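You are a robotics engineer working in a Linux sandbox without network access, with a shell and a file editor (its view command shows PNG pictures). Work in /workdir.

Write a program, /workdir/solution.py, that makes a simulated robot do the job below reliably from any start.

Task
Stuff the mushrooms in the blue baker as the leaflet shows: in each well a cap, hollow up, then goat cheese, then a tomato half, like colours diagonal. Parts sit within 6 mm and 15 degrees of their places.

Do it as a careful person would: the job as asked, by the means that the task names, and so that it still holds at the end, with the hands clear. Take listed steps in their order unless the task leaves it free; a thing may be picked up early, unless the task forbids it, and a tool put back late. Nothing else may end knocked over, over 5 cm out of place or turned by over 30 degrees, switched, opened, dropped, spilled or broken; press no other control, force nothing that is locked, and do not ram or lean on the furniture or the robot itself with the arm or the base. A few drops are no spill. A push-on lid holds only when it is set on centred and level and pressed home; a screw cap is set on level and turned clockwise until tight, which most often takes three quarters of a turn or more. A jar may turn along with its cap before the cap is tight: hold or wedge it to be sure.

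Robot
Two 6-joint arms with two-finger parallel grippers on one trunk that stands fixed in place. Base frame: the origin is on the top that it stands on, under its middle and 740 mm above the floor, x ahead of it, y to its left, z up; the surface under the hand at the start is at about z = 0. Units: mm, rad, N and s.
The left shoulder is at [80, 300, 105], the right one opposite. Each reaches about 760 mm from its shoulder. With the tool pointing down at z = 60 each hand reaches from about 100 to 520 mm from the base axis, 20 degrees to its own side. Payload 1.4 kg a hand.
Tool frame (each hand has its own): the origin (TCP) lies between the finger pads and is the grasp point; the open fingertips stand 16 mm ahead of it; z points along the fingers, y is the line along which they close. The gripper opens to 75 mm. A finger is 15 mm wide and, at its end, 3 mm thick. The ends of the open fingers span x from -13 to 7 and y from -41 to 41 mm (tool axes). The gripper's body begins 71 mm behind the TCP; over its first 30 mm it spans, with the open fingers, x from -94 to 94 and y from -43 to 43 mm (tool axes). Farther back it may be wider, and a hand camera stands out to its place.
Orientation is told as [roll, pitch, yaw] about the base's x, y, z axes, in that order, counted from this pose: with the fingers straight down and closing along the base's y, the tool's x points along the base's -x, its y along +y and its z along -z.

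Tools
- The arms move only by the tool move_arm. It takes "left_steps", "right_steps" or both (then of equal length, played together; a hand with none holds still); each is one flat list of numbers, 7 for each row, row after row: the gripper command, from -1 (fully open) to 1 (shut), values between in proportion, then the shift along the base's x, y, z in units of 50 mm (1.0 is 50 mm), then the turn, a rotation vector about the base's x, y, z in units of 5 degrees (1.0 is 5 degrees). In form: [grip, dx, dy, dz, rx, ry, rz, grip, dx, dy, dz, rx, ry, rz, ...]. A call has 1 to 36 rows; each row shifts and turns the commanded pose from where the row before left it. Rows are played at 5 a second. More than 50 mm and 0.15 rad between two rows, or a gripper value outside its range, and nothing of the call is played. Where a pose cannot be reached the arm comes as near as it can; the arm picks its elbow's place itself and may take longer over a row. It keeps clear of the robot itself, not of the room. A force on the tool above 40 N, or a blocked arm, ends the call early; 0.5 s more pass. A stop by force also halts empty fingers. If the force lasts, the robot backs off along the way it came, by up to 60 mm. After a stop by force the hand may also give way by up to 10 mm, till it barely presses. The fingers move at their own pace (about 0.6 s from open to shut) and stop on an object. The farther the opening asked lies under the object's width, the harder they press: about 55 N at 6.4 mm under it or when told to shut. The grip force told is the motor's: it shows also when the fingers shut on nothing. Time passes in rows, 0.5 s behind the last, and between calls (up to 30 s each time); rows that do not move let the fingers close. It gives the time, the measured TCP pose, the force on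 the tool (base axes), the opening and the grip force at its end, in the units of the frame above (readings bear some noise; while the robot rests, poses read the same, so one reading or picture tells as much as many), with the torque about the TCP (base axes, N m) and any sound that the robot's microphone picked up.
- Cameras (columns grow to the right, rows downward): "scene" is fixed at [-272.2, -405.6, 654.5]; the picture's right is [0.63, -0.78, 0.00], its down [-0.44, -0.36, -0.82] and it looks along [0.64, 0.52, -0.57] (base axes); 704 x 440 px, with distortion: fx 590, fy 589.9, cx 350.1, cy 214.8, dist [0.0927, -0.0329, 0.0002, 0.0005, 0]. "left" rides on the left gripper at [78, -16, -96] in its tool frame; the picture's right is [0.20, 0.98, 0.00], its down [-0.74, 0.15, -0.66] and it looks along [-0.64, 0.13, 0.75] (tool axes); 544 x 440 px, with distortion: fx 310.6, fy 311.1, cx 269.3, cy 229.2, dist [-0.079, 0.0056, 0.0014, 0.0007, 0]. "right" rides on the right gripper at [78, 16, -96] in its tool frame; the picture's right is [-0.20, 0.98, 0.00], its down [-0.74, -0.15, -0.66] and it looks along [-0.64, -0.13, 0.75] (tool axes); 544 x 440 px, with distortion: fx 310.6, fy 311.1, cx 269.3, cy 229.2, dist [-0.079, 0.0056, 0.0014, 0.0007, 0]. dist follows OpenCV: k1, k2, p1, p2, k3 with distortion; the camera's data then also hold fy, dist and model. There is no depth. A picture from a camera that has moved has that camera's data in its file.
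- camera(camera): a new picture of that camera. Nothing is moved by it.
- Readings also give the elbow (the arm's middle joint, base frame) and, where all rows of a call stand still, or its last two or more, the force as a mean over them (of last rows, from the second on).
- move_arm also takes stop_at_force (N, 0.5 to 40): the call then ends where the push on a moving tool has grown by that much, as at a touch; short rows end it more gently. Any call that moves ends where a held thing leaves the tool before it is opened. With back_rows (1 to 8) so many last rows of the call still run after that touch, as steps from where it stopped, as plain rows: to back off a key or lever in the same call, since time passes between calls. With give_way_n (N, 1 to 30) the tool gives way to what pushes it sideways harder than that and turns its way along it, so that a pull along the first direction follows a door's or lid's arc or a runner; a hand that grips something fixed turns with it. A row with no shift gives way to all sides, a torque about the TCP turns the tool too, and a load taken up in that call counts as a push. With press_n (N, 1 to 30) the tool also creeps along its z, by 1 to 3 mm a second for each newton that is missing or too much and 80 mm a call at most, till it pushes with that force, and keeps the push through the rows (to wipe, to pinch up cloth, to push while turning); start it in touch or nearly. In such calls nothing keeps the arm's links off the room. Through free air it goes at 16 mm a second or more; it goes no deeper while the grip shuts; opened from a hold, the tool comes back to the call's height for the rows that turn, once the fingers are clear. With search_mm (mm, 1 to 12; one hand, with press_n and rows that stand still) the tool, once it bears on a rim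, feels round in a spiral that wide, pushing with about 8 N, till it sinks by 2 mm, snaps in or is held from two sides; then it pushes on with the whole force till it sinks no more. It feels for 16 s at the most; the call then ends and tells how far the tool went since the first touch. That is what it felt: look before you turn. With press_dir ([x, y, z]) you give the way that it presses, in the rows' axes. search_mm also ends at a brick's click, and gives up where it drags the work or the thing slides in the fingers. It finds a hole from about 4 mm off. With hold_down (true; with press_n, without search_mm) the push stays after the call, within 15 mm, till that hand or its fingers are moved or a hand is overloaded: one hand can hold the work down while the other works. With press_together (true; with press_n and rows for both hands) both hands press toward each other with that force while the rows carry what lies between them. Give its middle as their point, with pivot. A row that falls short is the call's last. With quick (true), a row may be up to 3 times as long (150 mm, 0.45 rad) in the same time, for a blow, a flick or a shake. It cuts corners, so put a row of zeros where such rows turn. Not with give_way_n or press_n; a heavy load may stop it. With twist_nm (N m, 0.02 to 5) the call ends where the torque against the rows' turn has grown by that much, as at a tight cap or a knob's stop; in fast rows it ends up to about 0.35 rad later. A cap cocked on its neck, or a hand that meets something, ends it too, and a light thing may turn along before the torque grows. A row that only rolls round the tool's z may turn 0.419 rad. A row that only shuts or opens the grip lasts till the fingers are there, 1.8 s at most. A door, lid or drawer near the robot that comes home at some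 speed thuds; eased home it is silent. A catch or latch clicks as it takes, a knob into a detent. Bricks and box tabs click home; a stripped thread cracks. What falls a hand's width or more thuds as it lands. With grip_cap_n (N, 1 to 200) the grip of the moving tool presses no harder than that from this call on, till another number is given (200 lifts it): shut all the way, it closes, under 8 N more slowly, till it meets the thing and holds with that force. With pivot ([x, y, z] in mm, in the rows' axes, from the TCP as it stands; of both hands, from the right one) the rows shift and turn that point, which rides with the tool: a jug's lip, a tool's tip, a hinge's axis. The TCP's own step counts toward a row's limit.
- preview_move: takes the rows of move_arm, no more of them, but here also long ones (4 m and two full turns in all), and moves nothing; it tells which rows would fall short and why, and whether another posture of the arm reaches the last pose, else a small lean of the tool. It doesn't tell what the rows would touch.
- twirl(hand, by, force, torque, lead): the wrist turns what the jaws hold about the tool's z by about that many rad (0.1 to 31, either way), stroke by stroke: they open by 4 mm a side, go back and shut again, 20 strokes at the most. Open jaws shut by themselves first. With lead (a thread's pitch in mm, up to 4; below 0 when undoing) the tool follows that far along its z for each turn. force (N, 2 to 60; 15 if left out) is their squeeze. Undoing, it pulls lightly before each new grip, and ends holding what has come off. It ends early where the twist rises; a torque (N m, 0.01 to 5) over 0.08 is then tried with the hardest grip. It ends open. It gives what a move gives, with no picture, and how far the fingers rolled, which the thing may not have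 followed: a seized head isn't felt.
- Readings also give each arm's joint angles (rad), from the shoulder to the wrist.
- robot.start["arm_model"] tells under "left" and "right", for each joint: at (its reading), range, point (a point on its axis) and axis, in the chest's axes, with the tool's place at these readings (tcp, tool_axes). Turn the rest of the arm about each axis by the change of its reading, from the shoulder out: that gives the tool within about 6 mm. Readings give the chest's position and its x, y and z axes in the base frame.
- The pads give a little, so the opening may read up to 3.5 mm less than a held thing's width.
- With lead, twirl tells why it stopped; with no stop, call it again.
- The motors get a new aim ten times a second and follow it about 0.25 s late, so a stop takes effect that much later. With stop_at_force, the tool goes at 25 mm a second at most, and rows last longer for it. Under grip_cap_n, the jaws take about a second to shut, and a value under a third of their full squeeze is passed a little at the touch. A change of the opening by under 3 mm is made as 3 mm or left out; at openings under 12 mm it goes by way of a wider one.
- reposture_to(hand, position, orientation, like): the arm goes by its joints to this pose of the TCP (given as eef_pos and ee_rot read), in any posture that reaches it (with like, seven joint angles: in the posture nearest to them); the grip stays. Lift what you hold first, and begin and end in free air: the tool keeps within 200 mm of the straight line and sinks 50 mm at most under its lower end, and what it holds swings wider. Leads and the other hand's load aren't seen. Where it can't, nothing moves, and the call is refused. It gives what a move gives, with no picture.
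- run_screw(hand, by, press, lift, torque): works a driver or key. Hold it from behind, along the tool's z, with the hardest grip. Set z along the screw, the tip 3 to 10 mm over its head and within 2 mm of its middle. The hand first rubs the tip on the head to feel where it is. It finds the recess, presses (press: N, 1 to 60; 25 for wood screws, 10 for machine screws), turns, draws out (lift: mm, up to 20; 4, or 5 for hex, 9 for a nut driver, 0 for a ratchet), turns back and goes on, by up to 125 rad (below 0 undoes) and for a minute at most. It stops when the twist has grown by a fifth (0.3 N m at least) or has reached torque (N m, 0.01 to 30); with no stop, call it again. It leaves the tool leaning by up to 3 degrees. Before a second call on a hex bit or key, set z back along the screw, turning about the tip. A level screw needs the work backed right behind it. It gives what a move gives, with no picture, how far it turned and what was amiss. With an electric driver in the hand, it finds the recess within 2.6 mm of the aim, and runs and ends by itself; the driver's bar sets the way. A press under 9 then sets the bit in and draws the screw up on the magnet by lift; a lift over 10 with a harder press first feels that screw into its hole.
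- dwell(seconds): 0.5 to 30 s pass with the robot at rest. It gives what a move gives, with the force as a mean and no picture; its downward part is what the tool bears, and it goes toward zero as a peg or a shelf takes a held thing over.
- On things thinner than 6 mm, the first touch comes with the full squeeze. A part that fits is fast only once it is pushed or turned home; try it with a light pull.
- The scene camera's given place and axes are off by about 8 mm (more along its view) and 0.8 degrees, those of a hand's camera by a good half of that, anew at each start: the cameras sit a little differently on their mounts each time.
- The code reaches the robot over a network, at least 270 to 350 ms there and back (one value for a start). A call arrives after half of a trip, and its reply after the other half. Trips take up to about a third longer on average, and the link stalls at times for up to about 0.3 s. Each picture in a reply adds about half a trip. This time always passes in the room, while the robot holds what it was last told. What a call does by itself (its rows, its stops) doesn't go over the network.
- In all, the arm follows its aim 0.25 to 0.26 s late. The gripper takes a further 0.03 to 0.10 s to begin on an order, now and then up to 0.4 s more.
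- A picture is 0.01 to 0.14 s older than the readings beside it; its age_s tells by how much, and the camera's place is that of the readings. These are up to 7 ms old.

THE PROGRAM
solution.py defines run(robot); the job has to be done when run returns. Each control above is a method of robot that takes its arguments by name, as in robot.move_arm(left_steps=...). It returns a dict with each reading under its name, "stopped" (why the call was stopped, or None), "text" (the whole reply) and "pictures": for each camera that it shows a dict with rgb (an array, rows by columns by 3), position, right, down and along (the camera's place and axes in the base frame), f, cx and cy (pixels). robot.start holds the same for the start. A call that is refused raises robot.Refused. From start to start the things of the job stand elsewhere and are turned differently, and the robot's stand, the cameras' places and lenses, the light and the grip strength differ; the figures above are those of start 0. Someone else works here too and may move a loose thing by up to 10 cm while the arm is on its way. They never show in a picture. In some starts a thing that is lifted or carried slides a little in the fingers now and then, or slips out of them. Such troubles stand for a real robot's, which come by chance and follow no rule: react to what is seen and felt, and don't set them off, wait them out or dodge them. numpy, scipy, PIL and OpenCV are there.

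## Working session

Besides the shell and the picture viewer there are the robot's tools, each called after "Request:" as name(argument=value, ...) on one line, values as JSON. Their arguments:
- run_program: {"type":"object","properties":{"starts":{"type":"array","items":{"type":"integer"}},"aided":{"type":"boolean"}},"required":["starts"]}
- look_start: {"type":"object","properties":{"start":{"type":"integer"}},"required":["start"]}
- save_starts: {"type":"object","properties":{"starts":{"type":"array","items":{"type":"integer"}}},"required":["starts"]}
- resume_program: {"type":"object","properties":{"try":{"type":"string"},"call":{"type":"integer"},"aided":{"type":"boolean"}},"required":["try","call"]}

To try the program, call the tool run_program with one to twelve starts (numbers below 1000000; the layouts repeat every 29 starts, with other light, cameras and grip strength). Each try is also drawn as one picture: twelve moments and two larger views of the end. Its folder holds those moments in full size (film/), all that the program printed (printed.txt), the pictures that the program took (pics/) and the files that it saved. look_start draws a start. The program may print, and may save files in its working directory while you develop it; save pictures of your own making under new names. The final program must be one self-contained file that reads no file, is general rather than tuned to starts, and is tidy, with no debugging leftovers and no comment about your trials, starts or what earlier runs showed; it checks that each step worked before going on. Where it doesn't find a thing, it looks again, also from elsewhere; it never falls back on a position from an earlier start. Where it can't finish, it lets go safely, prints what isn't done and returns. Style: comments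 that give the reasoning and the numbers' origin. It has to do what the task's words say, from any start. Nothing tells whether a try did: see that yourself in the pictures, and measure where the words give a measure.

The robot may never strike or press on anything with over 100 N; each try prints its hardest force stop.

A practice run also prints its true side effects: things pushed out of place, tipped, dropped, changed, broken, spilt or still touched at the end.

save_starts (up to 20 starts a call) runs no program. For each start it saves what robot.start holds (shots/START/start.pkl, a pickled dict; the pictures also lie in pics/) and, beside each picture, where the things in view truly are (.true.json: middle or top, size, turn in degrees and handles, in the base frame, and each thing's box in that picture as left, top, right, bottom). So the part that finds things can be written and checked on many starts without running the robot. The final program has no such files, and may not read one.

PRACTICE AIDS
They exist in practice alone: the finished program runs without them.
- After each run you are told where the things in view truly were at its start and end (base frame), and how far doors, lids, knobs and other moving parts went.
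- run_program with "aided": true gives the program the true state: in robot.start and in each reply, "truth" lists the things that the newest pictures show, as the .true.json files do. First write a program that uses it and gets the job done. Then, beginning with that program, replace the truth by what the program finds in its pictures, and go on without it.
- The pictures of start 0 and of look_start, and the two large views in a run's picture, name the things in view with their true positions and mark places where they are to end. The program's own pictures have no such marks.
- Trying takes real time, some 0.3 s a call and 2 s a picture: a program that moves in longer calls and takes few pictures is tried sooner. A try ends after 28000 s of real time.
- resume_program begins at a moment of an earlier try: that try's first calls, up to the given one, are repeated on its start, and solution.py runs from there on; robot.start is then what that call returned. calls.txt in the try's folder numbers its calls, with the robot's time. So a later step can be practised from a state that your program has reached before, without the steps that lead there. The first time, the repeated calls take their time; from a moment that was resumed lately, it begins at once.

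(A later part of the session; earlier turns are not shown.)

```bash
cd /workdir && cat src/00_head.py src/10_geometry.py src/20_view.py src/30_arm.py
```

```text
"""Stuff four mushroom caps in the blue baker."""
import cv2
import numpy as np
from numpy.linalg import inv, norm
from scipy.ndimage import uniform_filter
from scipy.spatial.transform import Rotation


# ---------------------------------------------------------------- geometry
# Poses are 4 x 4 matrices, and most helpers also take whole arrays of them.

def turn(axis, angle):
    """The turn by an angle about the x, y or z axis (0, 1 or 2)."""
    angle = np.asarray(angle, float)
    i, j = (axis + 1) % 3, (axis + 2) % 3
    pose = np.tile(np.eye(4), angle.shape + (1, 1))
    pose[..., i, i] = pose[..., j, j] = np.cos(angle)
    pose[..., j, i], pose[..., i, j] = np.sin(angle), -np.sin(angle)
    return pose


def shift(vector):
    vector = np.asarray(vector, float)
    pose = np.tile(np.eye(4), vector.shape[:-1] + (1, 1))
    pose[..., :3, 3] = vector
    return pose


def nudge(six):
    """The pose made of a shift and a rotation vector."""
    pose = shift(six[:3])
    pose[:3, :3] = cv2.Rodrigues(np.array(six[3:], float))[0]
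    return pose


def carry(pose, points):
    """Points given in a pose's own axes, in the axes round it."""
    return points @ np.swapaxes(pose[..., :3, :3], -1, -2) + pose[..., None, :3, 3]


def unit(vectors):
    return vectors / np.maximum(norm(vectors, axis=-1, keepdims=True), 1e-9)


def circle(count):
    """Unit vectors evenly round the z axis."""
    angle = np.arange(count) * 2 * np.pi / count
    return np.stack([np.cos(angle), np.sin(angle), 0 * angle], -1)


def lean(pose):
    """The angle between a pose's z axis and the plumb line, in degrees."""
    return np.degrees(np.arccos(np.clip(abs(pose[..., 2, 2]), 0, 1)))


def apart(a, b):
    """The distance between two poses as seen from above."""
    return norm(a[..., :2, 3] - b[..., :2, 3], axis=-1)


def to_segment(points, a, b):
    """The distance of points from the line between a and b."""
    along = np.clip(((points - a) * (b - a)).sum(-1) / ((b - a) ** 2).sum(-1), 0, 1)
    return norm(points - a - along[..., None] * (b - a), axis=-1)


def refine(misfit, x, spread, noise, rounds=4):
    """Least squares that ignores outliers, for unknowns expected within `spread` of zero.

    Misfits well over `noise` lose their say (Cauchy weights). Neighbouring edge
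    points share their errors, so each counts as a fifth of a measurement.
    """
    spread = np.asarray(spread, float)
    for _ in range(rounds):
        now = misfit(x)
        slope = np.stack([(misfit(x + 1e-3 * step) - now) / 1e-3 for step in np.diag(spread)])
        weighted = slope * 0.2 / (noise ** 2 + now ** 2)
        x = x - spread * np.linalg.solve(weighted @ slope.T + np.eye(len(x)),
                                         weighted @ now + x / spread)
    return x


# ---------------------------------------------------------------- pictures

# A finger's outline as its hand's camera sees it (tool axes, y from the pad's face):
# down the back edge, across the tip and up the outer front edge, which has a kink.
FINGER_OUTLINE = np.array([[-42.6, 0.6, -31.9], [-4.2, -1.1, 12.3], [7.3, -0.8, 13.8],
                           [8.1, 1.8, 13.9], [8.7, 6.3, -13.7], [7.1, 37.3, -84.6]])
BODY_ROW = 335      # the gripper's body fills the picture from about here down


def finger_outline(gap, side):
    return (FINGER_OUTLINE + [0, gap / 2, 0]) * [1, side, 1]


def told_pose(picture):
    """Where the robot believes the camera to be."""
    pose = shift(picture["position"])
    axes = np.transpose([picture["right"], picture["down"], picture["along"]])
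    pose[:3, :3] = Rotation.from_matrix(axes).as_matrix()
    return pose


class View:
    """A picture of a hand's camera, with the arm's posture when it was taken."""

    def __init__(self, arm, picture):
        self.arm, self.rgb, self.gap = arm, picture["rgb"], arm.gap
        self.soft = cv2.GaussianBlur(self.rgb.astype(np.float32), (0, 0), 0.8)
        # In log colours a shadow is a mere offset; the 8 calms the grain in the dark.
        self.logs = np.log(self.soft + 8)
        self.focal = np.array([picture["f"], picture["fy"]])
        self.centre = np.array([picture["cx"], picture["cy"]])
        self.dist = np.array(picture["dist"], float)
        # The arm settles a little after its last reading, so the posture is
        # taken from the picture's own data.
        self.joints = arm.inverse(told_pose(picture) @ inv(arm.told_mount))

    @property
    def tool(self):
        return self.arm.true_pose(self.joints)

    @property
    def camera(self):
        return self.tool @ self.arm.mount()

    @property
    def wood(self):
        """The log colour of the table, the warmest thing that fills much of any view."""
        colours = self.logs[self.clear() > 0][::7]
        warmth = colours[:, 0] - colours[:, 2]
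        return np.median(colours[warmth >= np.percentile(warmth, 70)], 0)

    def project(self, points, camera=None):
        """Pixels of points; what lies far outside the lens's field stays outside the picture."""
        camera = self.camera if camera is None else camera
        local = (points - camera[:3, 3]) @ camera[:3, :3]
        xy = local[..., :2] / np.maximum(local[..., 2:], 0.4 * norm(local, axis=-1, keepdims=True))
        k1, k2, p1, p2, k3 = self.dist
        r2 = np.minimum((xy ** 2).sum(-1, keepdims=True), 1.8)      # 1.8 is just past the corners
        bent = xy * (1 + r2 * (k1 + r2 * (k2 + r2 * k3)) + 2 * xy @ [[p2], [p1]]) + r2 * [p2, p1]
        return bent * self.focal + self.centre

    def clear(self, things=()):
        """1 where the picture shows the room, 0 where the hand or these point sets hide it."""
        mask = np.ones(self.rgb.shape[:2], np.uint8)
        for side in (-1, 1):
            pixels = self.project(finger_outline(self.gap, side), self.arm.mount())
            down = [[pixels[-1, 0], len(mask)], [pixels[0, 0], len(mask)]]
            cv2.fillPoly(mask, [np.vstack([pixels, down]).round().astype(np.int32)], 0)
        mask[BODY_ROW:] = 0
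        for points in things:
            cv2.fillConvexPoly(mask, cv2.convexHull(self.project(points).astype(np.int32)), 0)
        return cv2.erode(mask, np.ones((5, 5)))

    def from_above(self, image, xs, ys, z):
        """An image laid out on the level z (rows along x), and where that is in sight."""
        x, y = np.meshgrid(xs, ys, indexing="ij")
        pixels = self.project(np.stack([x, y, np.full(x.shape, z)], -1))
        return sample(image, pixels), sample(self.clear(), pixels) > 0

    def across(self, points, tangents, camera=None):
        """Pixels of edge points, and the picture's directions square to the edge."""
        pixels = self.project(points, camera)
        along = unit(self.project(points + 0.1 * tangents, camera) - pixels)
        return pixels, along[:, ::-1] * [-1, 1]


def sample(image, pixels):
    """An image's values at a 2D array of pixels; zero outside it."""
    return cv2.remap(image, np.ascontiguousarray(pixels, np.float32), None, cv2.INTER_LINEAR)


def disc(radius):
    return cv2.getStructuringElement(cv2.MORPH_ELLIPSE, (2 * round(radius) + 1,) * 2)


def scan_lines(pixels, normals, reach):
    """Short lines of pixels across an edge, in half-pixel steps, and these steps."""
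    steps = np.arange(-reach - 1, reach + 1.1, 0.5)
    return pixels[:, None] + normals[:, None] * steps[:, None], steps


def peaks(values, steps):
    """For each row: at which step it peaks (by a parabola through the best three), and how high."""
    best = values[:, 1:-1].argmax(1) + 1
    before, top, after = (values[np.arange(len(best)), best + k] for k in (-1, 0, 1))
    fine = (before - after) / np.minimum(before - 2 * top + after, -1e-9)
    return steps[best] + 0.25 * np.clip(fine, -2, 2), top


def rise(values):
    """The slope along scan lines, per pixel."""
    return cv2.GaussianBlur(np.gradient(values, 0.5, axis=1), (5, 1), 1)


class Edges:
    """Points of a model, each with the place and direction of the edge found for it."""

    def __init__(self, view, points, pixels, normals):
        self.view, self.points, self.pixels, self.normals = view, points, pixels, normals

    def misfit(self, pose, camera):
        seen = self.view.project(carry(pose, self.points), camera)
        return ((seen - self.pixels) * self.normals).sum(1)


# ---------------------------------------------------------------- the arms

# The arm's build, from robot.start["arm_model"]. Its joints are: swivel, shoulder,
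# elbow, wrist pitch (these three in one upright plane), wrist swing and roll.
SHOULDER_OUT, SHOULDER_UP = 20.0, 105.0
UPPER_ARM, FOREARM, FOREARM_BEND, WRIST_LINK = 264.0, 252.24, 0.2402, 74.0
WRIST_TO_TCP = np.array([44.0, 0.0, 166.3])
# The swivel is kept from facing backward, and the elbow 0.2 rad short of straight.
JOINTS_LOW = np.array([-2.0, -1.536, 0.44, -1.536, -1.536, -2.059])
JOINTS_HIGH = np.array([2.0, 2.059, 3.054, 1.536, 1.536, 2.059])
TOOL_DOWN = np.diag([-1.0, 1.0, -1.0, 1.0])
FULL_OPENING = 75.0

# What makes the readings wrong, and by about how much: the six joints' zeros, the
# TCP's place at rest, the hand's seat on the wrist and the camera's seat on the hand.
ZEROS, ARM_SHIFT, HAND_SHIFT = slice(0, 6), slice(6, 9), slice(9, 12)
CAMERA_SHIFT, CAMERA_TURN = slice(12, 15), slice(15, 18)
ERROR_SPREAD = np.repeat([0.01, 0.04, 3.0, 2.5, 4.5, 0.008], 3)


class Setback(Exception):
    """A step did not work out; the job looks at the table and tries again."""


class Arm:
    """One arm. Joint angles are as read; poses are true ones, as far as `error` is known."""

    def __init__(self, robot, side):
        self.robot, self.side, self.reading = robot, side, robot.start
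        self.sign = 1 if side == "left" else -1
        self.foot = np.array([60.0, 300.0 * self.sign, 0.0])
        self.told_mount = inv(self.read_pose) @ told_pose(robot.start["pictures"][side])
        self.rest = self.joints
        self.error = np.zeros(len(ERROR_SPREAD))
        self.opening = FULL_OPENING     # as ordered
        self.load = None                # the part in the fingers, with its pose in tool axes

    @property
    def read_pose(self):
        pose = shift(self.reading[self.side + "_eef_pos"])
        pose[:3, :3] = Rotation.from_euler("xyz", self.reading[self.side + "_ee_rot"]).as_matrix()
        return pose @ TOOL_DOWN

    @property
    def gap(self):
        return self.reading[self.side + "_finger_gap"]

    @property
    def width(self):
        """The widest that the fingers stand during the next move."""
        return max(self.gap, self.opening)

    @property
    def joints(self):
        return self.inverse(self.read_pose)

    @property
    def pose(self):
        return self.true_pose(self.joints)

    def links(self, joints):
        """The poses of the shoulder, the elbow, the wrist's pitch and swing joints and the tool."""
        swivel, lift, bend, pitch, swing, roll = np.moveaxis(joints, -1, 0)
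        shoulder = shift(self.foot) @ turn(2, swivel) @ shift([SHOULDER_OUT, 0, SHOULDER_UP])
        elbow = shoulder @ turn(1, lift) @ shift([0, 0, UPPER_ARM])
        wrist = elbow @ turn(1, bend - FOREARM_BEND) @ shift([0, 0, FOREARM])
        hand = wrist @ turn(1, pitch + FOREARM_BEND - np.pi) @ shift([0, 0, -WRIST_LINK])
        tool = hand @ turn(0, swing) @ turn(2, roll) @ TOOL_DOWN @ shift(WRIST_TO_TCP)
        return shoulder, elbow, wrist, hand, tool

    def inverse(self, pose):
        """The joint angles for a pose; beyond the arm's reach the elbow comes out straight."""
        x, y, z = np.moveaxis((pose @ shift(-WRIST_TO_TCP))[..., :3, 3] - self.foot, -1, 0)
        swivel = np.arctan2(y, x)
        m = turn(2, -swivel) @ pose @ TOOL_DOWN
        pitch = np.arctan2(m[..., 0, 2], m[..., 2, 2])
        swing = -np.arcsin(np.clip(m[..., 1, 2], -1, 1))
        roll = np.arctan2(m[..., 1, 0], m[..., 1, 1])
        out = np.hypot(x, y) + WRIST_LINK * np.sin(pitch) - SHOULDER_OUT
        up = z + WRIST_LINK * np.cos(pitch) - SHOULDER_UP
        cosine = (out ** 2 + up ** 2 - UPPER_ARM ** 2 - FOREARM ** 2) / (2 * UPPER_ARM * FOREARM)
        bend = np.arccos(np.clip(cosine, -1, 1))
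        lift = np.arctan2(out, up) - np.arctan2(FOREARM * np.sin(bend),
                                                UPPER_ARM + FOREARM * np.cos(bend))
        bend = bend + FOREARM_BEND
        return np.stack([swivel, lift, bend, pitch + np.pi - lift - bend, swing, roll], -1)

    def arm_shift(self, error):
        """The readings are nearly right at rest, whatever the zeros; this shift makes them so."""
        read, true = self.links(np.array([self.rest, self.rest + error[ZEROS]]))[-1]
        return error[ARM_SHIFT] + (read - true @ shift(error[HAND_SHIFT]))[:3, 3]

    def true_pose(self, joints, error=None):
        error = self.error if error is None else error
        tool = self.links(joints + error[ZEROS])[-1]
        return shift(self.arm_shift(error)) @ tool @ shift(error[HAND_SHIFT])

    def joints_for(self, pose):
        tool = shift(-self.arm_shift(self.error)) @ pose @ shift(-self.error[HAND_SHIFT])
        return self.inverse(tool) - self.error[ZEROS]

    def mount(self, error=None):
        """The camera's true pose in tool axes."""
        error = self.error if error is None else error
        return shift(error[CAMERA_SHIFT]) @ self.told_mount @ nudge([0, 0, 0, *error[CAMERA_TURN]])

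    def joint_room(self, joints):
        """How far the nearest joint is from its end, by the reading or in truth."""
        both = np.stack([joints, joints + self.error[ZEROS]])
        return np.minimum(both - JOINTS_LOW, JOINTS_HIGH - both).min((0, -1))

    def rows(self, path):
        """Rows that lead from the measured pose through these joint angles.

        Counting from the measured pose makes each call take out the lag left by the last.
        """
        poses = np.concatenate([[self.read_pose], self.links(np.array(path))[-1]])
        turns = Rotation.from_matrix((poses[1:] @ inv(poses[:-1]))[:, :3, :3]).as_rotvec()
        grip = np.full(len(turns), 1 - 2 * self.opening / FULL_OPENING)
        return np.c_[grip, np.diff(poses[:, :3, 3], axis=0) / 50, turns / np.radians(5)]

    def play(self, rows, **options):
        for first in range(0, len(rows), 36):
            steps = {self.side + "_steps": rows[first:first + 36].ravel().tolist()}
            self.reading = self.robot.move_arm(**steps, **options)
            if self.reading["stopped"]:
                raise Setback(self.reading["stopped"])

    def follow(self, path, stride=40.0, **options):
        """Play a densely sampled path in rows of `stride` mm at most (and 0.13 of 0.15 rad)."""
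        path = np.vstack([self.joints, path])
        rows = self.rows(path[1:])
        size = np.maximum(norm(rows[:, 1:4], axis=1) * 50 / stride,
                          norm(rows[:, 4:], axis=1) * np.radians(5) / 0.13)
        done = np.r_[0, np.cumsum(size)]
        marks = np.linspace(0, done[-1], int(done[-1]) + 2)[1:]
        path = np.stack([np.interp(marks, done, angles) for angles in path.T], -1)
        self.play(self.rows(path), **options)

    def slide(self, goal, stride=15.0, **options):
        """Go a short way in a straight line."""
        start = self.pose
        twist = Rotation.from_matrix((inv(start) @ goal)[:3, :3]).as_rotvec()
        poses = [shift(t * (goal - start)[:3, 3]) @ start @ nudge([0, 0, 0, *(t * twist)])
                 for t in np.linspace(0, 1, 13)[1:]]
        self.follow(self.joints_for(np.array(poses)), stride, **options)

    def settle(self, goal):
        """Friction leaves the tool a few mm off; some small steps more take that out.

        Gives what is left. Each step down adds to the push if the tool already
        bears on something, so they add up to 3 mm at most.
        """
        push = 3.0
        for _ in range(6):
            miss = (goal - self.pose)[:3, 3]
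            down = np.clip(-miss[2], 0, push)
            if norm(miss[:2]) < 0.8 and down < 0.8 and miss[2] < 1.2:
                break
            push -= down
            self.slide(shift([0, 0, max(-miss[2], 0) - down]) @ goal)
        return (goal - self.pose)[:3, 3]

    def is_allowed(self, path):
        """Whether the robot's own guard against self-collision lets this path through."""
        steps = {self.side + "_steps": self.rows(path).ravel().tolist()}
        return self.side + " hand would fall short" not in self.robot.preview_move(**steps)

    def set_opening(self, opening, **options):
        self.opening = opening
        self.play(np.array([[1 - 2 * opening / FULL_OPENING, 0, 0, 0, 0, 0, 0]]), **options)

    def look(self):
        return View(self, self.robot.camera(camera=self.side)["pictures"][self.side])
```

```bash
cd /workdir && cat src/40_baker.py src/50_parts.py
```

```text
# ---------------------------------------------------------------- the baker as a ruler

# The baker's measures, from edges fitted in close pictures. Its origin is under its
# middle, with x along the handles. Its outline is |x|^4.8 + |y|^4.8 = 88^4.8.
BAKER_HALF, BAKER_POWER, BAKER_TOP = 88.0, 4.8, 15.0
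HANDLE_END, HANDLE_HALF = 106.0, 30.0
WELLS = 42.0 * np.array([[1, 1, 0], [-1, -1, 0], [1, -1, 0], [-1, 1, 0]])
WELL_RIM, WELL_FLOOR = (31.3, 13.6), (29.0, 7.3)      # radius and height
RIM, FLOOR, TOP, FOOT = range(4)


def on_baker(x, y, grown=0.0):
    """Which points, in the baker's axes, lie over its body or handles."""
    body = abs(x) ** BAKER_POWER + abs(y) ** BAKER_POWER < (BAKER_HALF + grown) ** BAKER_POWER
    return body | (abs(x) < HANDLE_END + grown) & (abs(y) < HANDLE_HALF + grown)


def baker_edge_points():
    """Points on the baker's edges, their outward directions and which edge each is on."""
    edges = [(well + circle(40) * radius + [0, 0, z], circle(40), kind) for well in WELLS
             for kind, (radius, z) in ((RIM, WELL_RIM), (FLOOR, WELL_FLOOR))]
    side = circle(140) / (abs(circle(140)) ** BAKER_POWER).sum(1, keepdims=True) ** (1 / BAKER_POWER)
    side = side[abs(side[:, 1]) * BAKER_HALF > HANDLE_HALF + 4]
    outward = unit(np.sign(side) * abs(side) ** (BAKER_POWER - 1))
    edges += [(side * BAKER_HALF + [0, 0, z], outward, kind)
              for kind, z in ((TOP, BAKER_TOP), (FOOT, -1.4))]
    return (np.vstack([points for points, _, _ in edges]), np.vstack([out for _, out, _ in edges]),
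            np.concatenate([np.full(len(points), kind) for points, _, kind in edges]))


BAKER_EDGES = baker_edge_points()


def spot_baker(view):
    """The baker's rough pose: where its shape holds the most blue against the least round it."""
    step = 4.0
    xs, ys = np.arange(0, 720, step), np.arange(-320, 680, step)
    logs, seen = view.from_above(view.logs, xs, ys, BAKER_TOP)
    # Green over red tells the baker from the slate, which is bluish too. The wood
    # that fills most of the view sets the zero, whatever the light's colour.
    blue = logs[..., 1] - logs[..., 0]
    if not seen.any():
        return None
    blue = (np.clip((blue - np.percentile(blue[seen], 25) - 0.28) / 0.15, -1, 1) * seen)
    x, y = np.meshgrid(*[np.arange(-32, 33) * step] * 2, indexing="ij")
    best = (0.3, None)      # a baker in full sight scores nearly 1
    for yaw in np.radians(np.arange(-90, 90, 7.5)):
        u, v = x * np.cos(yaw) + y * np.sin(yaw), y * np.cos(yaw) - x * np.sin(yaw)
        shape = 2.0 * on_baker(u, v) - on_baker(u, v, 16)
        score = cv2.filter2D(blue, -1, shape / abs(shape).sum(), borderType=cv2.BORDER_CONSTANT)
        i, j = np.unravel_index(score.argmax(), score.shape)
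        if score[i, j] > best[0]:
            best = (score[i, j], shift([xs[i], ys[j], 0]) @ turn(2, yaw))
    return best[1]


def fit_baker(view, guess, spread, reaches, hiding=()):
    """Fit the baker's edges. Gives its pose and the edges, or None where too few agree."""
    points, outward, kind = BAKER_EDGES
    logs, clear, camera = view.logs, view.clear(hiding), view.camera
    bright, blue = logs.mean(2), logs[..., 2] - logs[..., 0]
    x = np.zeros(6)
    for reach in reaches:
        pose = guess @ nudge(x)
        placed, out = carry(pose, points), outward @ pose[:3, :3].T
        pixels, normals = view.across(placed, np.cross([0, 0, 1], out), camera)
        # A wall shows both its edges only from the side that it faces.
        facing = (unit(camera[:3, 3] - placed) * out).sum(1)
        shown = np.choose(kind, [facing < 0.15, facing < -0.15, facing < -0.05, facing > 0.15])
        lines, steps = scan_lines(pixels, normals, reach)
        shown &= sample(clear, lines).all(1)
        # A well's wall is darker than the top and the floor; outside, the blue ends.
        signal = np.choose(kind[:, None], [sample(bright, lines), -sample(bright, lines),
                                           -sample(blue, lines), -sample(blue, lines)])
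        offset, strength = peaks(rise(signal), steps)
        good = shown & (strength > 0.025)
        if good.sum() < 30:
            return None
        edges = Edges(view, points[good], (pixels + normals * offset[:, None])[good], normals[good])
        x = refine(lambda x: edges.misfit(guess @ nudge(x), camera), x, spread, max(0.5, reach / 5))
    agree = (abs(edges.misfit(guess @ nudge(x), camera)) < 1).sum()
    return (guess @ nudge(x), edges) if agree > max(30, 0.55 * shown.sum()) else None


def find_baker(view, hiding=()):
    """Find and fit the baker in a view whose camera may be off by some degrees."""
    guess = spot_baker(view)
    spread = [15, 15, 15, 0.06, 0.06, 0.06]
    return None if guess is None else fit_baker(view, guess, spread, (10, 8, 6, 4, 3, 2), hiding)


def find_fingers(views):
    """The open fingers' edges, which tell where the camera truly sits on the hand.

    In the mean of several views the room blurs away and the dark fingers stay sharp.
    """
    view, mount = views[0], views[0].arm.told_mount
    mean = np.mean([each.logs.mean(2) for each in views], 0)
    points, tangents = [], []
    for side in (-1, 1):
        corners = finger_outline(view.gap, side)
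        for a, b, count in zip(corners, corners[1:], (14, 3, 2, 8, 14)):
            for t in (np.arange(count) + 0.5) / count:
                points.append(a + t * (b - a))
                tangents.append(unit(a - b) * side)
    points, tangents = np.array(points[3:-3]), np.array(tangents[3:-3])
    # Try every shift of the camera up to three times its usual error, then close in.
    normals = view.across(points, tangents, mount)[1]
    shifts = np.stack(np.meshgrid(*[np.arange(-14.0, 15)] * 3), -1).reshape(-1, 3)
    pixels, soft = view.project(points - shifts[:, None], mount), cv2.GaussianBlur(mean, (0, 0), 1.2)
    contrast = sample(soft, pixels + normals) - sample(soft, pixels - normals)
    x = np.zeros(len(ERROR_SPREAD))
    x[CAMERA_SHIFT] = shifts[np.clip(contrast, -0.04, 0.12).sum(1).argmax()]
    for reach in (5, 3, 2):
        pixels, normals = view.across(points, tangents, view.arm.mount(x))
        lines, steps = scan_lines(pixels, normals, reach)
        offset, strength = peaks(rise(sample(np.exp(mean), lines)), steps)
        good = strength > 2     # grey levels a pixel
        edges = Edges(view, points[good], (pixels + normals * offset[:, None])[good], normals[good])
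        x = refine(lambda x: edges.misfit(np.eye(4), view.arm.mount(x)), x, ERROR_SPREAD, 0.4)
    view.arm.error = x
    return edges


def calibrate(fingers, sightings):
    """Find the arms' errors by making all sightings of the baker agree on one level pose.

    Gives that pose and each sighting's typical misfit in pixels.
    """
    arms, size = [edges.view.arm for edges in fingers], len(ERROR_SPREAD)
    first = sightings[0][0]
    start = shift([*first[:2, 3], 0]) @ turn(2, np.arctan2(first[1, 0], first[0, 0]))
    # The baker looks the same turned by half a turn.
    flips = [turn(2, 0 if pose[:2, 0] @ start[:2, 0] > 0 else np.pi) for pose, _ in sightings]

    def baker(x):
        return start @ nudge([x[0], x[1], 0, 0, 0, x[2]])

    def misfits(x):
        error = dict(zip(arms, x[3:].reshape(-1, size)))
        cameras = [edges.view.arm.true_pose(edges.view.joints, error[edges.view.arm])
                   @ edges.view.arm.mount(error[edges.view.arm]) for _, edges in sightings]
        # A sighting is also off as a whole by the joints' play, so it counts for less.
        return ([edges.misfit(baker(x) @ flip, camera) / 2
                 for (_, edges), flip, camera in zip(sightings, flips, cameras)]
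                + [edges.misfit(np.eye(4), arm.mount(error[arm])) for edges, arm in zip(fingers, arms)])

    x = np.concatenate([np.zeros(3)] + [arm.error for arm in arms])
    spread = np.r_[50, 50, 0.2, np.tile(ERROR_SPREAD, len(arms))]
    for noise in (8, 3, 1, 0.5):
        x = refine(lambda x: np.concatenate(misfits(x)), x, spread, noise, rounds=3)
    for arm, error in zip(arms, x[3:].reshape(-1, size)):
        arm.error = error
    return baker(x), np.array([2 * np.median(abs(each)) for each in misfits(x)[:len(sightings)]])


# ---------------------------------------------------------------- the parts

FINGERTIP = 15.0        # the tool's z of the fingers' ends


class Shape:
    """A round part. Heights count from the middle of its underside."""

    def __init__(self, profile, ring, grip, tips, seat):
        self.profile = np.array(profile, float)     # radius and height, from the bottom up
        self.radius, self.height = self.profile.max(0)
        self.ring = ring        # radius and height of a sharp edge on its top, if it has one
        self.grip = grip        # the height at which the pads take it
        self.tips = tips        # how far down the fingertips may reach
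        self.seat = seat        # the height at which the next layer rests on it
        self.hull, self.skin = (np.vstack([circle(count) * r + [0, 0, z] for r, z in self.profile])
                                for count in (12, 90))

    def opening(self, play):
        return min(FULL_OPENING, 2 * (self.radius + play))

    def hold(self, pitch):
        """The tool's pose on the part, leaning by `pitch` about the line between the pads."""
        # The fingertips are 12 mm wide, with their middle at x = 2.
        depth = (self.grip - self.tips - 6 * abs(np.sin(pitch))) / np.cos(pitch)
        return shift([0, 0, self.grip]) @ turn(1, pitch) @ TOOL_DOWN @ shift([-2, 0, depth - FINGERTIP])


# The profiles come from outlines fitted in close pictures. The fingertips stay over
# what surrounds each part in its place: the baker's top, the cap's rim, the cheese.
CAP = Shape([(16, 0), (21, 2.2), (24.8, 5.2), (27.8, 9), (29.6, 14), (29.7, 17.5), (28.5, 21),
             (25.7, 24.3)], ring=(22.6, 24), grip=16, tips=9.5, seat=14)
CHEESE = Shape([(17, 0), (17, 20)], ring=(16.3, 20), grip=16.5, tips=11.5, seat=20)
TOMATO = Shape([(12.8, 0), (13.1, 3), (13.1, 6), (12.8, 9), (12.1, 12.1), (11, 15.2), (9.4, 17.3),
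                (7.5, 19.2), (5.3, 20.4), (2, 21.1)], ring=None, grip=7, tips=2, seat=21)
SHAPES = {"cap": CAP, "cheese": CHEESE, "red": TOMATO, "yellow": TOMATO}


class Part:
    def __init__(self, kind, pose):
        self.kind, self.shape, self.pose = kind, SHAPES[kind], pose
        self.doubts = 0     # how often it was looked for here in vain

    @property
    def hull(self):
        return carry(self.pose, self.shape.hull)

    @property
    def middle(self):
        return carry(self.pose, np.array([[0, 0, self.shape.height / 2]]))[0]

    def within(self, frame):
        """The same part in the axes round the frame that its pose is given in."""
        return Part(self.kind, frame @ self.pose)

    def moved(self, x):
        """Shifted, and tilted about its middle; x is along the table's axes."""
        tilt = nudge([*x[:3], *x[3:], 0])
        return Part(self.kind, shift(self.middle) @ tilt @ shift(-self.middle) @ self.pose)

    def level(self):
        """The same part standing level, its middle where it was."""
        return Part(self.kind, shift(self.middle - [0, 0, self.shape.height / 2]))

    def overlaps(self, other):
        return apart(self.pose, other.pose) < max(self.shape.radius, other.shape.radius) + 3
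```

```bash
cd /workdir && cat src/55_find.py src/60_room.py
```

```text
# ---------------------------------------------------------------- finding the parts

ROUND = circle(48)
# Log colours as purple against green, warm against cool and brightness, each in units of
# what light and shade alone do to it. The first hardly changes, so it has the most say.
TELLING = np.float32([[1, -2, 1], [1, 0, -1], [1, 1, 1]]).T / np.float32([0.05, 0.15, 2.5])
# What a real part reaches and plugs, cables and meat don't: the share of its edge that
# fits within a pixel, and how well its inside stands out. A cap's edge is the faintest.
LEAST_FIT = {"cap": 0.66, "cheese": 0.78, "red": 0.78, "yellow": 0.78}
LEAST_CONTRAST = {"cap": 0.35, "cheese": 0.92, "red": 0.6, "yellow": 0.6}


def band(image, lines):
    """An image's values on scan lines, averaged over five pixels along the edge."""
    along = unit(lines[:, -1:] - lines[:, :1])[..., ::-1] * [-1, 1]
    return np.mean([sample(image, lines + along * k) for k in (-2, -1, 0, 1, 2)], 0)


def part_edges(view, part, reach, clear):
    """The edges found near a part's outline and top edge, and for each point if it is in sight."""
    shape, camera = part.shape, view.camera
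    found, in_sight = [], []

    def scan(points, pixels, normals, signal, least, weight):
        lines, steps = scan_lines(pixels, normals, reach)
        offset, strength = peaks(rise(signal(band(view.soft, lines) + 8)), steps)
        in_sight.append(sample(clear, lines).all(1))
        good = in_sight[-1] & (strength > least)
        found.append((points[good], (pixels + normals * offset[:, None])[good], weight * normals[good]))

    def leaving_own_colour(colours):
        # Logs would shift a blurred edge to its dark side, so only the direction comes from them.
        away = unit(np.log(colours[:, -3:].mean(1)) @ TELLING - own)
        return np.einsum("lsc,lc->ls", colours / colours.mean(1, keepdims=True) @ TELLING, away)

    def crossing_ring(colours):
        # Outward, a cap's dark hollow gives way to its light rim, and a cheese's white ends.
        values = colours @ ([1, 1, 1] if part.kind == "cap" else [-1, 0, -2])
        return values / abs(values).mean(1, keepdims=True)

    if part.kind != "cheese":       # whose side hardly shows against the wood
        # In each direction of the picture, the outline is the point that stands out farthest.
        pixels = view.project(carry(part.pose, shape.skin), camera)
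        outmost = (pixels @ ROUND[:, :2].T).argmax(0)
        inner = (0.88 * pixels[outmost] + 0.12 * pixels[outmost].mean(0))[None]
        shown = sample(clear, inner)[0] > 0
        own = np.median(sample(view.logs, inner)[0, shown | ~shown.any()], 0) @ TELLING
        scan(shape.skin[outmost], pixels[outmost], ROUND[:, :2], leaving_own_colour, 0.3, 1)
    if shape.ring:
        points = ROUND * shape.ring[0] + [0, 0, shape.ring[1]]
        tangents = np.cross([0, 0, 1], ROUND) @ part.pose[:3, :3].T
        # A cap's rim is rounded, so the light shifts that edge, and it counts for less.
        scan(points, *view.across(carry(part.pose, points), tangents, camera), crossing_ring, 0.025,
             0.4 if part.kind == "cap" else 1)
    return Edges(view, *map(np.concatenate, zip(*found))), np.concatenate(in_sight)


def fit_part(view, guess, spread, reaches, clear):
    """Fit a part's edges. Gives the part, the share of them in sight and the share of those that agree."""
    camera, x = view.camera, np.zeros(5)
    for reach in reaches:
        edges, in_sight = part_edges(view, guess.moved(x), reach, clear)
        x = refine(lambda x: edges.misfit(guess.moved(x).pose, camera), x, spread, max(0.5, reach / 5), 3)
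    # Close by, a part's own unevenness shows: 0.6 mm are allowed for it.
    part = guess.moved(x)
    allowed = max(1, 0.6 * view.focal[0] / norm(part.middle - camera[:3, 3]))
    agree = (abs(edges.misfit(part.pose, camera)) < allowed).sum()
    return part, in_sight.mean(), agree / max(in_sight.sum(), 1)


def refit_part(view, guess, spread, hiding=()):
    """A part that is expected within some millimetres of a guess, or None."""
    clear, best = view.clear(hiding), (LEAST_FIT[guess.kind] - 0.15, None)
    for offset in [np.zeros(3), *(circle(6) * 5)]:
        part, shown, agree = fit_part(view, guess.moved([*offset, 0, 0]), spread, (10, 7, 5, 3, 2), clear)
        if shown > 0.4 and agree > best[0] and norm(part.middle - guess.middle) < 15:
            best = (agree, part)
        if best[0] > LEAST_FIT[guess.kind]:
            break
    return best[1]


def tints(view, kind):
    """Pictures in one of which a kind of part stands out from its ground by about 1 or more."""
    r, g, b = np.moveaxis(view.logs, -1, 0)
    purple = r - 2 * g + b
    if kind == "cap":
        # It is more purple than the wood by 0.13 and warmer than the slate by 0.35; meat is redder.
        return np.dstack([purple / 0.07, (r - b) / 0.3]) - np.float32(10) * (purple > 0.45)[..., None]
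    return np.dstack([{"cheese": np.minimum(r, b) / 0.25, "red": purple / 0.4, "yellow": -purple / 0.4}[kind]])


def spot_parts(view, kind, tint):
    """Rough places of such parts: where the tint drops off all round a circle of their size."""
    step, shape, camera = 2.0, SHAPES[kind], view.camera[:3, 3]
    level = 4 + (shape.height if kind == "cheese" else shape.height / 2)
    reach = 1.5 * (camera[2] - level)       # beyond it the view is too flat
    xs, ys = (np.arange(max(low, middle - reach), min(high, middle + reach), step)
              for middle, low, high in zip(camera, (-40, -380), (680, 700)))
    tint, seen = view.from_above(tint, xs, ys, level)
    tint[~seen] = np.nan
    tint = np.atleast_3d(cv2.GaussianBlur(tint, (3, 3), 0.8))

    def ahead(image, mm):
        return np.roll(image, -(mm / step).round().astype(int), (0, 1))
    score = 0
    for way in circle(16)[:, :2]:
        drop = np.nan_to_num(np.clip(ahead(tint, -3 * way) - ahead(tint, 3 * way), -1, 1)).max(2)
        # A slanting view or a tilt makes an oval of the circle.
        score = score + np.max([ahead(drop, (shape.radius + k) * way) for k in (-4, 0, 4)], 0) / 16
    score = cv2.GaussianBlur(score, (0, 0), 1.5)
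    best = (score == cv2.dilate(score, disc(shape.radius / step))) & (score > 0.62)
    return [Part(kind, shift([xs[i], ys[j], 4])) for i, j in np.argwhere(best)]


def stands_out(view, part, tint, clear):
    """From 0 to 1, how far a part's whole inside has more of the tint than what is round it."""
    radius, height = part.shape.ring if part.kind == "cheese" else (part.shape.radius, part.shape.grip)
    rim = view.project(carry(part.pose, ROUND * radius + [0, 0, height]))
    rays = rim.mean(0) + np.array([0.2, 0.4, 0.6, 0.8, 1.35])[:, None, None] * (rim - rim.mean(0))
    values, seen = np.atleast_3d(sample(cv2.blur(tint, (3, 3)), rays)), sample(clear, rays) > 0
    if not (seen[:-1].any() and seen[-1].any()):
        return 0
    drops = np.percentile(values[:-1][seen[:-1]], 40, axis=0) - values[-1][seen[-1]]
    return np.clip(drops.max(1), 0, 1).mean()


def find_parts(view, wanted, hiding=()):
    """The parts in a view, of those for which `wanted` holds, each with a mark for how well it shows."""
    found, clear = [], view.clear(hiding)
    for kind in SHAPES:
        tint = tints(view, kind)
        for rough in filter(wanted, spot_parts(view, kind, tint)):
            if stands_out(view, rough, tint, clear) < 0.9 * LEAST_CONTRAST[kind]:
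                continue
            part, shown, agree = rough, 0, 0
            # Most parts lie level; one that doesn't fit so may lean on an edge, any way round.
            for tilt in [(0, 0), *(circle(5)[:, :2] * 0.45)]:
                fit = fit_part(view, rough.moved([0, 0, 0, *tilt]), [10, 10, 6, 0.25, 0.25], (8, 5, 3, 2), clear)
                if fit[2] > agree + 0.05:
                    part, shown, agree = fit
                if not 0.2 < agree < 0.85:
                    break
            if (shown > 0.7 and agree > LEAST_FIT[kind] and wanted(part)
                    and stands_out(view, part, tint, clear) > LEAST_CONTRAST[kind]):
                sight = view.camera[:3, 3] - part.middle
                found.append((part, shown * agree * unit(sight)[2] / norm(sight)))
    return found


# ---------------------------------------------------------------- room to move

STEP = 2.5
MAP_X, MAP_Y = np.arange(-200, 800, STEP), np.arange(-650, 750, STEP)
GRID_X, GRID_Y = np.meshgrid(MAP_X, MAP_Y, indexing="ij")
MARGINS = (2.5, 5.0, 10.0, 15.0, 20.0)
MARGIN_COST = np.array([np.inf, 6.0, 2.5, 1.0, 0.4, 0.0])     # by the number of margins kept
CRUISE = 45.0       # over a cap that lies askew on a board, should one be put in the way


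def cells(points):
    """The map's cells under points."""
    index = ((points[..., :2] - [MAP_X[0], MAP_Y[0]]) / STEP).round().astype(int)
    return tuple(np.moveaxis(np.clip(index, 0, np.array(GRID_X.shape) - 1), -1, 0))


def hand_points(opening):
    """Points along the edges of the fingers, the gripper's body and the camera, in tool axes."""
    edges = []
    for side in (-1, 1):
        tip_front, tip_back, kink, front, inner, back, outer = (np.array([
            [8, 2.5, 16], [-4, 2.5, 15], [9, 6.5, -14], [10, 28, -82], [10, 0, -75],
            [-94, 0, -72], [-94, 28, -75]]) + [0, opening / 2, 0]) * [1, side, 1]
        edges += [(tip_front, tip_back), (tip_front, kink), (kink, front), (kink, inner),
                  (tip_back, back), (tip_back, outer), (front, outer), (outer, outer * [1, 0, 1])]
    points = [np.linspace(a, b, 2 + int(norm(b - a) / 16)) for a, b in edges]
    camera = [[x, y, z] for x in (64, 92) for y in (-28, 0, 28) for z in (-110, -84)]
    return np.vstack(points + [camera, circle(8) * 35 + [-44, 0, -130]])


# The housings of the wrist's swing and pitch motors, in the axes of the swing joint.
WRIST_POINTS = np.vstack([circle(6)[:, ::-1] * 35 + [95, 0, 0], circle(8) * 45 + [0, 0, 60]])
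# The camera pole as capsules (ends and radius), as preview_move keeps clear of it.
POLE = [([0, 0, 0], [0, 0, 35], 56), ([0, 0, 35], [0, 0, 75], 45), ([0, 0, 100], [-200, 0, 446], 28)]


class Space:
    """What one arm has to keep clear of: a height map, the pole, itself and the other arm."""

    def __init__(self, arm, other, heights):
        self.arm = arm
        self.maps = [cv2.dilate(heights, disc(margin / STEP)) for margin in MARGINS]
        chain = [other.foot] + [link[:3, 3] for link in other.links(other.joints)]
        self.capsules = ([(np.array(a), np.array(b), radius) for a, b, radius in POLE]
                         + list(zip(chain, chain[1:], (55, 50, 50, 50, 100)))
                         + [(arm.foot, arm.foot + [0, 0, 80], 55)])

    def measure(self, poses, opening, floor, load=None):
        """For each tool pose: the margins kept to things, mm to the robot and rad to joint ends."""
        joints = self.arm.joints_for(poses)
        slack = self.arm.joint_room(joints)
        kept, to_robot, ok = np.zeros(len(poses), int), np.zeros(len(poses)), slack > 0
        shoulder, elbow, _, wrist, _ = self.arm.links(joints[ok])
        hand = hand_points(opening)
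        # The fingertips may come close to what is under them; the rest keeps up to 12 mm.
        headroom = np.clip((15 - hand[:, 2]) / 6, 0, 12)
        if load is not None:
            hand, headroom = np.vstack([hand, load.hull]), np.r_[headroom, np.full(len(load.hull), 6)]
        points = np.concatenate([carry(poses[ok], hand), carry(wrist, WRIST_POINTS)], 1)
        height = points[..., 2] - np.r_[headroom, np.full(len(WRIST_POINTS), 12)]
        under = cells(points)
        kept[ok] = sum((height > level[under]).all(1) for level in self.maps) * (height > floor).all(1)
        upper_arm = (shoulder[:, None, :3, 3], elbow[:, None, :3, 3], 42)
        to_robot[ok] = np.min([to_segment(points, a, b).min(1) - radius
                               for a, b, radius in self.capsules + [upper_arm]], 0)
        return kept, to_robot, slack

    def cost(self, poses, opening, floor, load=None):
        """How awkward each tool pose is: 0 with room all round, infinite where it won't do."""
        kept, to_robot, slack = self.measure(poses, opening, floor, load)
        cost = MARGIN_COST[kept] + 6 * np.exp(-to_robot / 8) + 4 * np.exp(-np.maximum(slack, 0) / 0.08)
        return np.where((slack > 0.03) & (to_robot > 0), cost, np.inf)

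    def route(self, goal):
        """Joint angles along the lowest safe way to a pose, or None.

        A low way is preferred, since a part that slips from low down stays upright.
        """
        arm, t = self.arm, np.linspace(0, 1, 30)[:, None]
        start, end = arm.joints, arm.joints_for(goal)
        drawn_in = [np.r_[q[0], 0.1, 1.75, 1.2, 0, q[5]] for q in (start, end)]
        ways = [([start, end], arch) for arch in (0, 25, 50, 90)]
        ways += [([start, *via, end], 0) for via in (drawn_in[:1], drawn_in[1:], drawn_in)]
        best = (np.inf, None)
        for detour, (stops, arch) in enumerate(ways):
            poses = []
            for a, b in zip(stops, stops[1:]):
                leg = arm.true_pose(a + t * (b - a))
                level = leg[0, 2, 3] + t * (leg[-1, 2, 3] - leg[0, 2, 3])
                leg[:, 2, 3] = np.maximum(leg[:, 2, 3], (level + arch * np.sqrt(4 * t * (1 - t)))[:, 0])
                poses.append(leg)
            poses = np.concatenate(poses)
            kept, to_robot, slack = self.measure(poses, arm.width, -10, arm.load)
            # Where it begins or ends in a tight spot, the way only must not be tighter.
            if (slack.min() < min(0.01, slack[0] - 0.01) or kept[2:].min() < min(1, kept[0])
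                    or to_robot.min() < min(0, to_robot[0] - 1)):
                continue
            cost = (0.5 * detour + np.minimum(MARGIN_COST[kept], 20).max()
                    + 6 * np.exp(-to_robot.min() / 8) + np.minimum(MARGIN_COST[kept], 20).mean())
            if cost < best[0]:
                path = arm.joints_for(poses)
                if to_robot.min() > 25 or arm.is_allowed(path[2::3]):
                    best = (cost, path)
            if best[0] < 0.5 * (detour + 1):
                break
        return best[1]
```

```bash
cd /workdir && cat src/62_table.py
```

```text
# ---------------------------------------------------------------- the table

LEAFLET_WIDTH, LEAFLET_TOP, LEAFLET_SLOPE = 420.0, 265.0, 1.73      # it leans back by 30 degrees
BOARD, SLATE = (220, 175, 12), (280, 145, 7)
LAYERS = 3


def mosaic(views):
    """The table from above, in log colours against the wood's, and where it was seen."""
    total, weights = 0, 0
    for view in views:
        logs, seen = view.from_above(view.logs - view.wood, MAP_X, MAP_Y, 4)
        x, y, z = view.camera[:3, 3]
        # Steep views count most, and each fades out at its borders so that it leaves no seam.
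        steep = z ** 2 / ((GRID_X - x) ** 2 + (GRID_Y - y) ** 2 + z ** 2)
        weight = steep ** 6 * np.minimum(cv2.distanceTransform(np.uint8(seen), cv2.DIST_L2, 3), 8)
        total, weights = total + logs * weight[..., None], weights + weight
    return np.float32(total / np.maximum(weights, 1e-9)[..., None]), weights > 0


def find_slab(shade, free, size):
    """The cells under a slab of this size that has more `shade` than the table; none if there is none."""
    contrast = np.clip((shade - cv2.GaussianBlur(shade, (0, 0), 6 / STEP)) / 0.04, -1, 1) * free

    def inside(x, y, yaw, grown):
        u, v = x * np.cos(yaw) + y * np.sin(yaw), y * np.cos(yaw) - x * np.sin(yaw)
        return (abs(u) < size[0] / 2 + grown) & (abs(v) < size[1] / 2 + grown)
    x, y = np.meshgrid(*[np.arange(-68, 69) * STEP] * 2, indexing="ij")
    best = (0.2, np.zeros(shade.shape, bool))
    for yaw in np.radians(np.arange(0, 180, 2)):
        border = 2.0 * inside(x, y, yaw, 0) - inside(x, y, yaw, -6) - inside(x, y, yaw, 6)
        score = cv2.filter2D(contrast, -1, border / abs(border).sum())
        i, j = np.unravel_index(score.argmax(), score.shape)
        if score[i, j] > best[0]:
            best = (score[i, j], inside(GRID_X - MAP_X[i], GRID_Y - MAP_Y[j], yaw, 0))
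    return best[1]


def find_furniture(warmth, seen):
    """The heights of the leaflets ahead and the wall at the left: where the wood ends in a long line."""
    def wood_ends(axis):
        """From -1 where the wood goes on to 1 where it ends; what wasn't seen is in doubt."""
        drop = np.roll(warmth, 2, axis) - np.roll(warmth, -2, axis)
        return np.where(np.roll(seen, 2, axis) & np.roll(seen, -2, axis),
                        np.clip(drop / 0.12 - 1, -1, 1), 0.2)
    heights = np.where(~seen & (GRID_X > 450), LEAFLET_TOP, 0)
    score = uniform_filter(wood_ends(0), (3, int(LEAFLET_WIDTH / STEP)), mode="constant") + 1
    for side in (abs(GRID_Y - 150) < 250, GRID_Y < -400):       # this job's, and the next job's
        i, j = np.unravel_index((score * side * (abs(GRID_X - 520) < 100)).argmax(), score.shape)
        # 6 mm are added before it and 10 mm at its ends, for what the pictures are off.
        behind = abs(GRID_Y - MAP_Y[j]) < LEAFLET_WIDTH / 2 + 10
        heights = np.maximum(heights, behind * np.clip((GRID_X - MAP_X[i] + 6) * LEAFLET_SLOPE, 0, LEAFLET_TOP))
    along = wood_ends(1)[abs(MAP_X - 380) < 200].mean(0)
    edge = np.append(MAP_Y[(MAP_Y > 460) & (along > 0)], MAP_Y[-1])[0]
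    # The walls stand 35 mm off the table's edges.
    return np.float32(np.where((GRID_Y > edge + 30) | (GRID_X > 700), 1000, heights))


class Table:
    """What is known of the table: furniture, the baker, what is in its wells and the loose parts."""

    def __init__(self):
        # Until it has been looked at, the hands keep high and go little beyond where they begin.
        self.furniture = np.float32(np.maximum(np.clip((GRID_X - 440) * LEAFLET_SLOPE, 65, LEAFLET_TOP),
                                               np.where(GRID_Y > 500, 1000, 0)))
        self.ground = np.zeros_like(self.furniture)
        self.bare = np.zeros(GRID_X.shape, bool)
        self.baker = None
        self.stacks = [[] for _ in WELLS]       # the parts in each well, in the baker's axes
        self.loose = []

    def survey(self, views):
        colours, seen = mosaic(views)
        warmth = colours[..., 0] - colours[..., 2]
        self.furniture = find_furniture(warmth, seen)
        # Bare ground is of one hue all over; cables and the like are not.
        hue = cv2.GaussianBlur(colours[..., 0] - 2 * colours[..., 1] + colours[..., 2], (0, 0), 1)
        free = seen & (self.furniture == 0)
        self.bare = free & (cv2.morphologyEx(hue, cv2.MORPH_GRADIENT, disc(2)) < 0.1)
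        wood = cv2.erode(np.uint8(self.bare & (warmth > -0.35)), disc(2))
        board, slate = find_slab(colours.mean(2), wood, BOARD), find_slab(-warmth, free, SLATE)
        plates = (abs(GRID_X - 60) < 36) & (abs(abs(GRID_Y) - 300) < 101)       # under the arms
        self.ground = np.float32(np.max([board * BOARD[2], slate * SLATE[2], plates * 10], 0))

    def place_of(self, well):
        """The part that the leaflet shows next in a well, in the baker's axes."""
        kinds = ["cap", "cheese", "red" if WELLS[well, 0] * WELLS[well, 1] > 0 else "yellow"]
        layer = len(self.stacks[well])
        height = WELL_FLOOR[1] + sum(SHAPES[kind].seat for kind in kinds[:layer])
        return Part(kinds[layer], shift(WELLS[well] + [0, 0, height]))

    @property
    def placed(self):
        return [part.within(self.baker) for stack in self.stacks for part in stack]

    def could_be_loose(self, part):
        """Whether something seen lies where a loose part can; the leaflet's pictures don't."""
        return (self.furniture[cells(part.middle)] == 0 and lean(part.pose) < 50 and -12 < part.pose[2, 3] < 50
                and not any(each.kind == part.kind and each.overlaps(part) for each in self.placed))

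    def note(self, parts):
        """Take in parts as just seen, the best seen first, in place of what was known there."""
        fresh = []
        for part in parts:
            if not any(map(part.overlaps, fresh)):
                fresh.append(part)
        self.loose = fresh + [old for old in self.loose if not any(map(old.overlaps, fresh))]
        return fresh

    def covers(self, part, well):
        """Whether a loose part is in the way of filling a well."""
        middle = self.place_of(well).within(self.baker).pose
        return apart(part.pose, middle) < part.shape.radius + WELL_RIM[0]

    def heights(self, without=()):
        """The height of whatever stands on each cell of the map."""
        heights = self.ground.copy()
        if self.baker is not None:
            local = carry(inv(self.baker), np.stack([GRID_X, GRID_Y, 0 * GRID_X], -1))
            heights[on_baker(local[..., 0], local[..., 1])] = BAKER_TOP
        for part in sorted(self.loose + self.placed, key=lambda part: part.hull[:, 2].max()):
            if all(apart(part.pose, pose) > 10 for pose in without):
                outline = cv2.convexHull(np.stack(cells(part.hull)[::-1], -1).astype(np.int32))
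                cv2.fillConvexPoly(heights, outline, part.hull[:, 2].max())
        return np.maximum(heights, self.furniture)

    def free_spots(self, kind):
        """Places to put a part down for a while: level, bare and in easy reach of both hands."""
        heights = self.heights()
        free = self.bare & (heights == self.ground) & (heights <= SLATE[2])
        level = cv2.morphologyEx(heights, cv2.MORPH_GRADIENT, disc(1)) == 0
        to_edge, to_thing = (cv2.distanceTransform(np.uint8(each), cv2.DIST_L2, 3) * STEP - SHAPES[kind].radius
                             for each in (free & level, free))
        score = np.minimum(to_thing, 40) + np.minimum(to_edge, 20) - 0.2 * np.hypot(GRID_X - 260, GRID_Y - 20)
        score[to_edge < 8] = -np.inf
        spots = []
        while len(spots) < 4 and score.max() > -np.inf:
            i, j = np.unravel_index(score.argmax(), score.shape)
            spots.append(Part(kind, shift([MAP_X[i], MAP_Y[j], heights[i, j]])))
            score[np.hypot(GRID_X - MAP_X[i], GRID_Y - MAP_Y[j]) < 70] = -np.inf
        return spots
```

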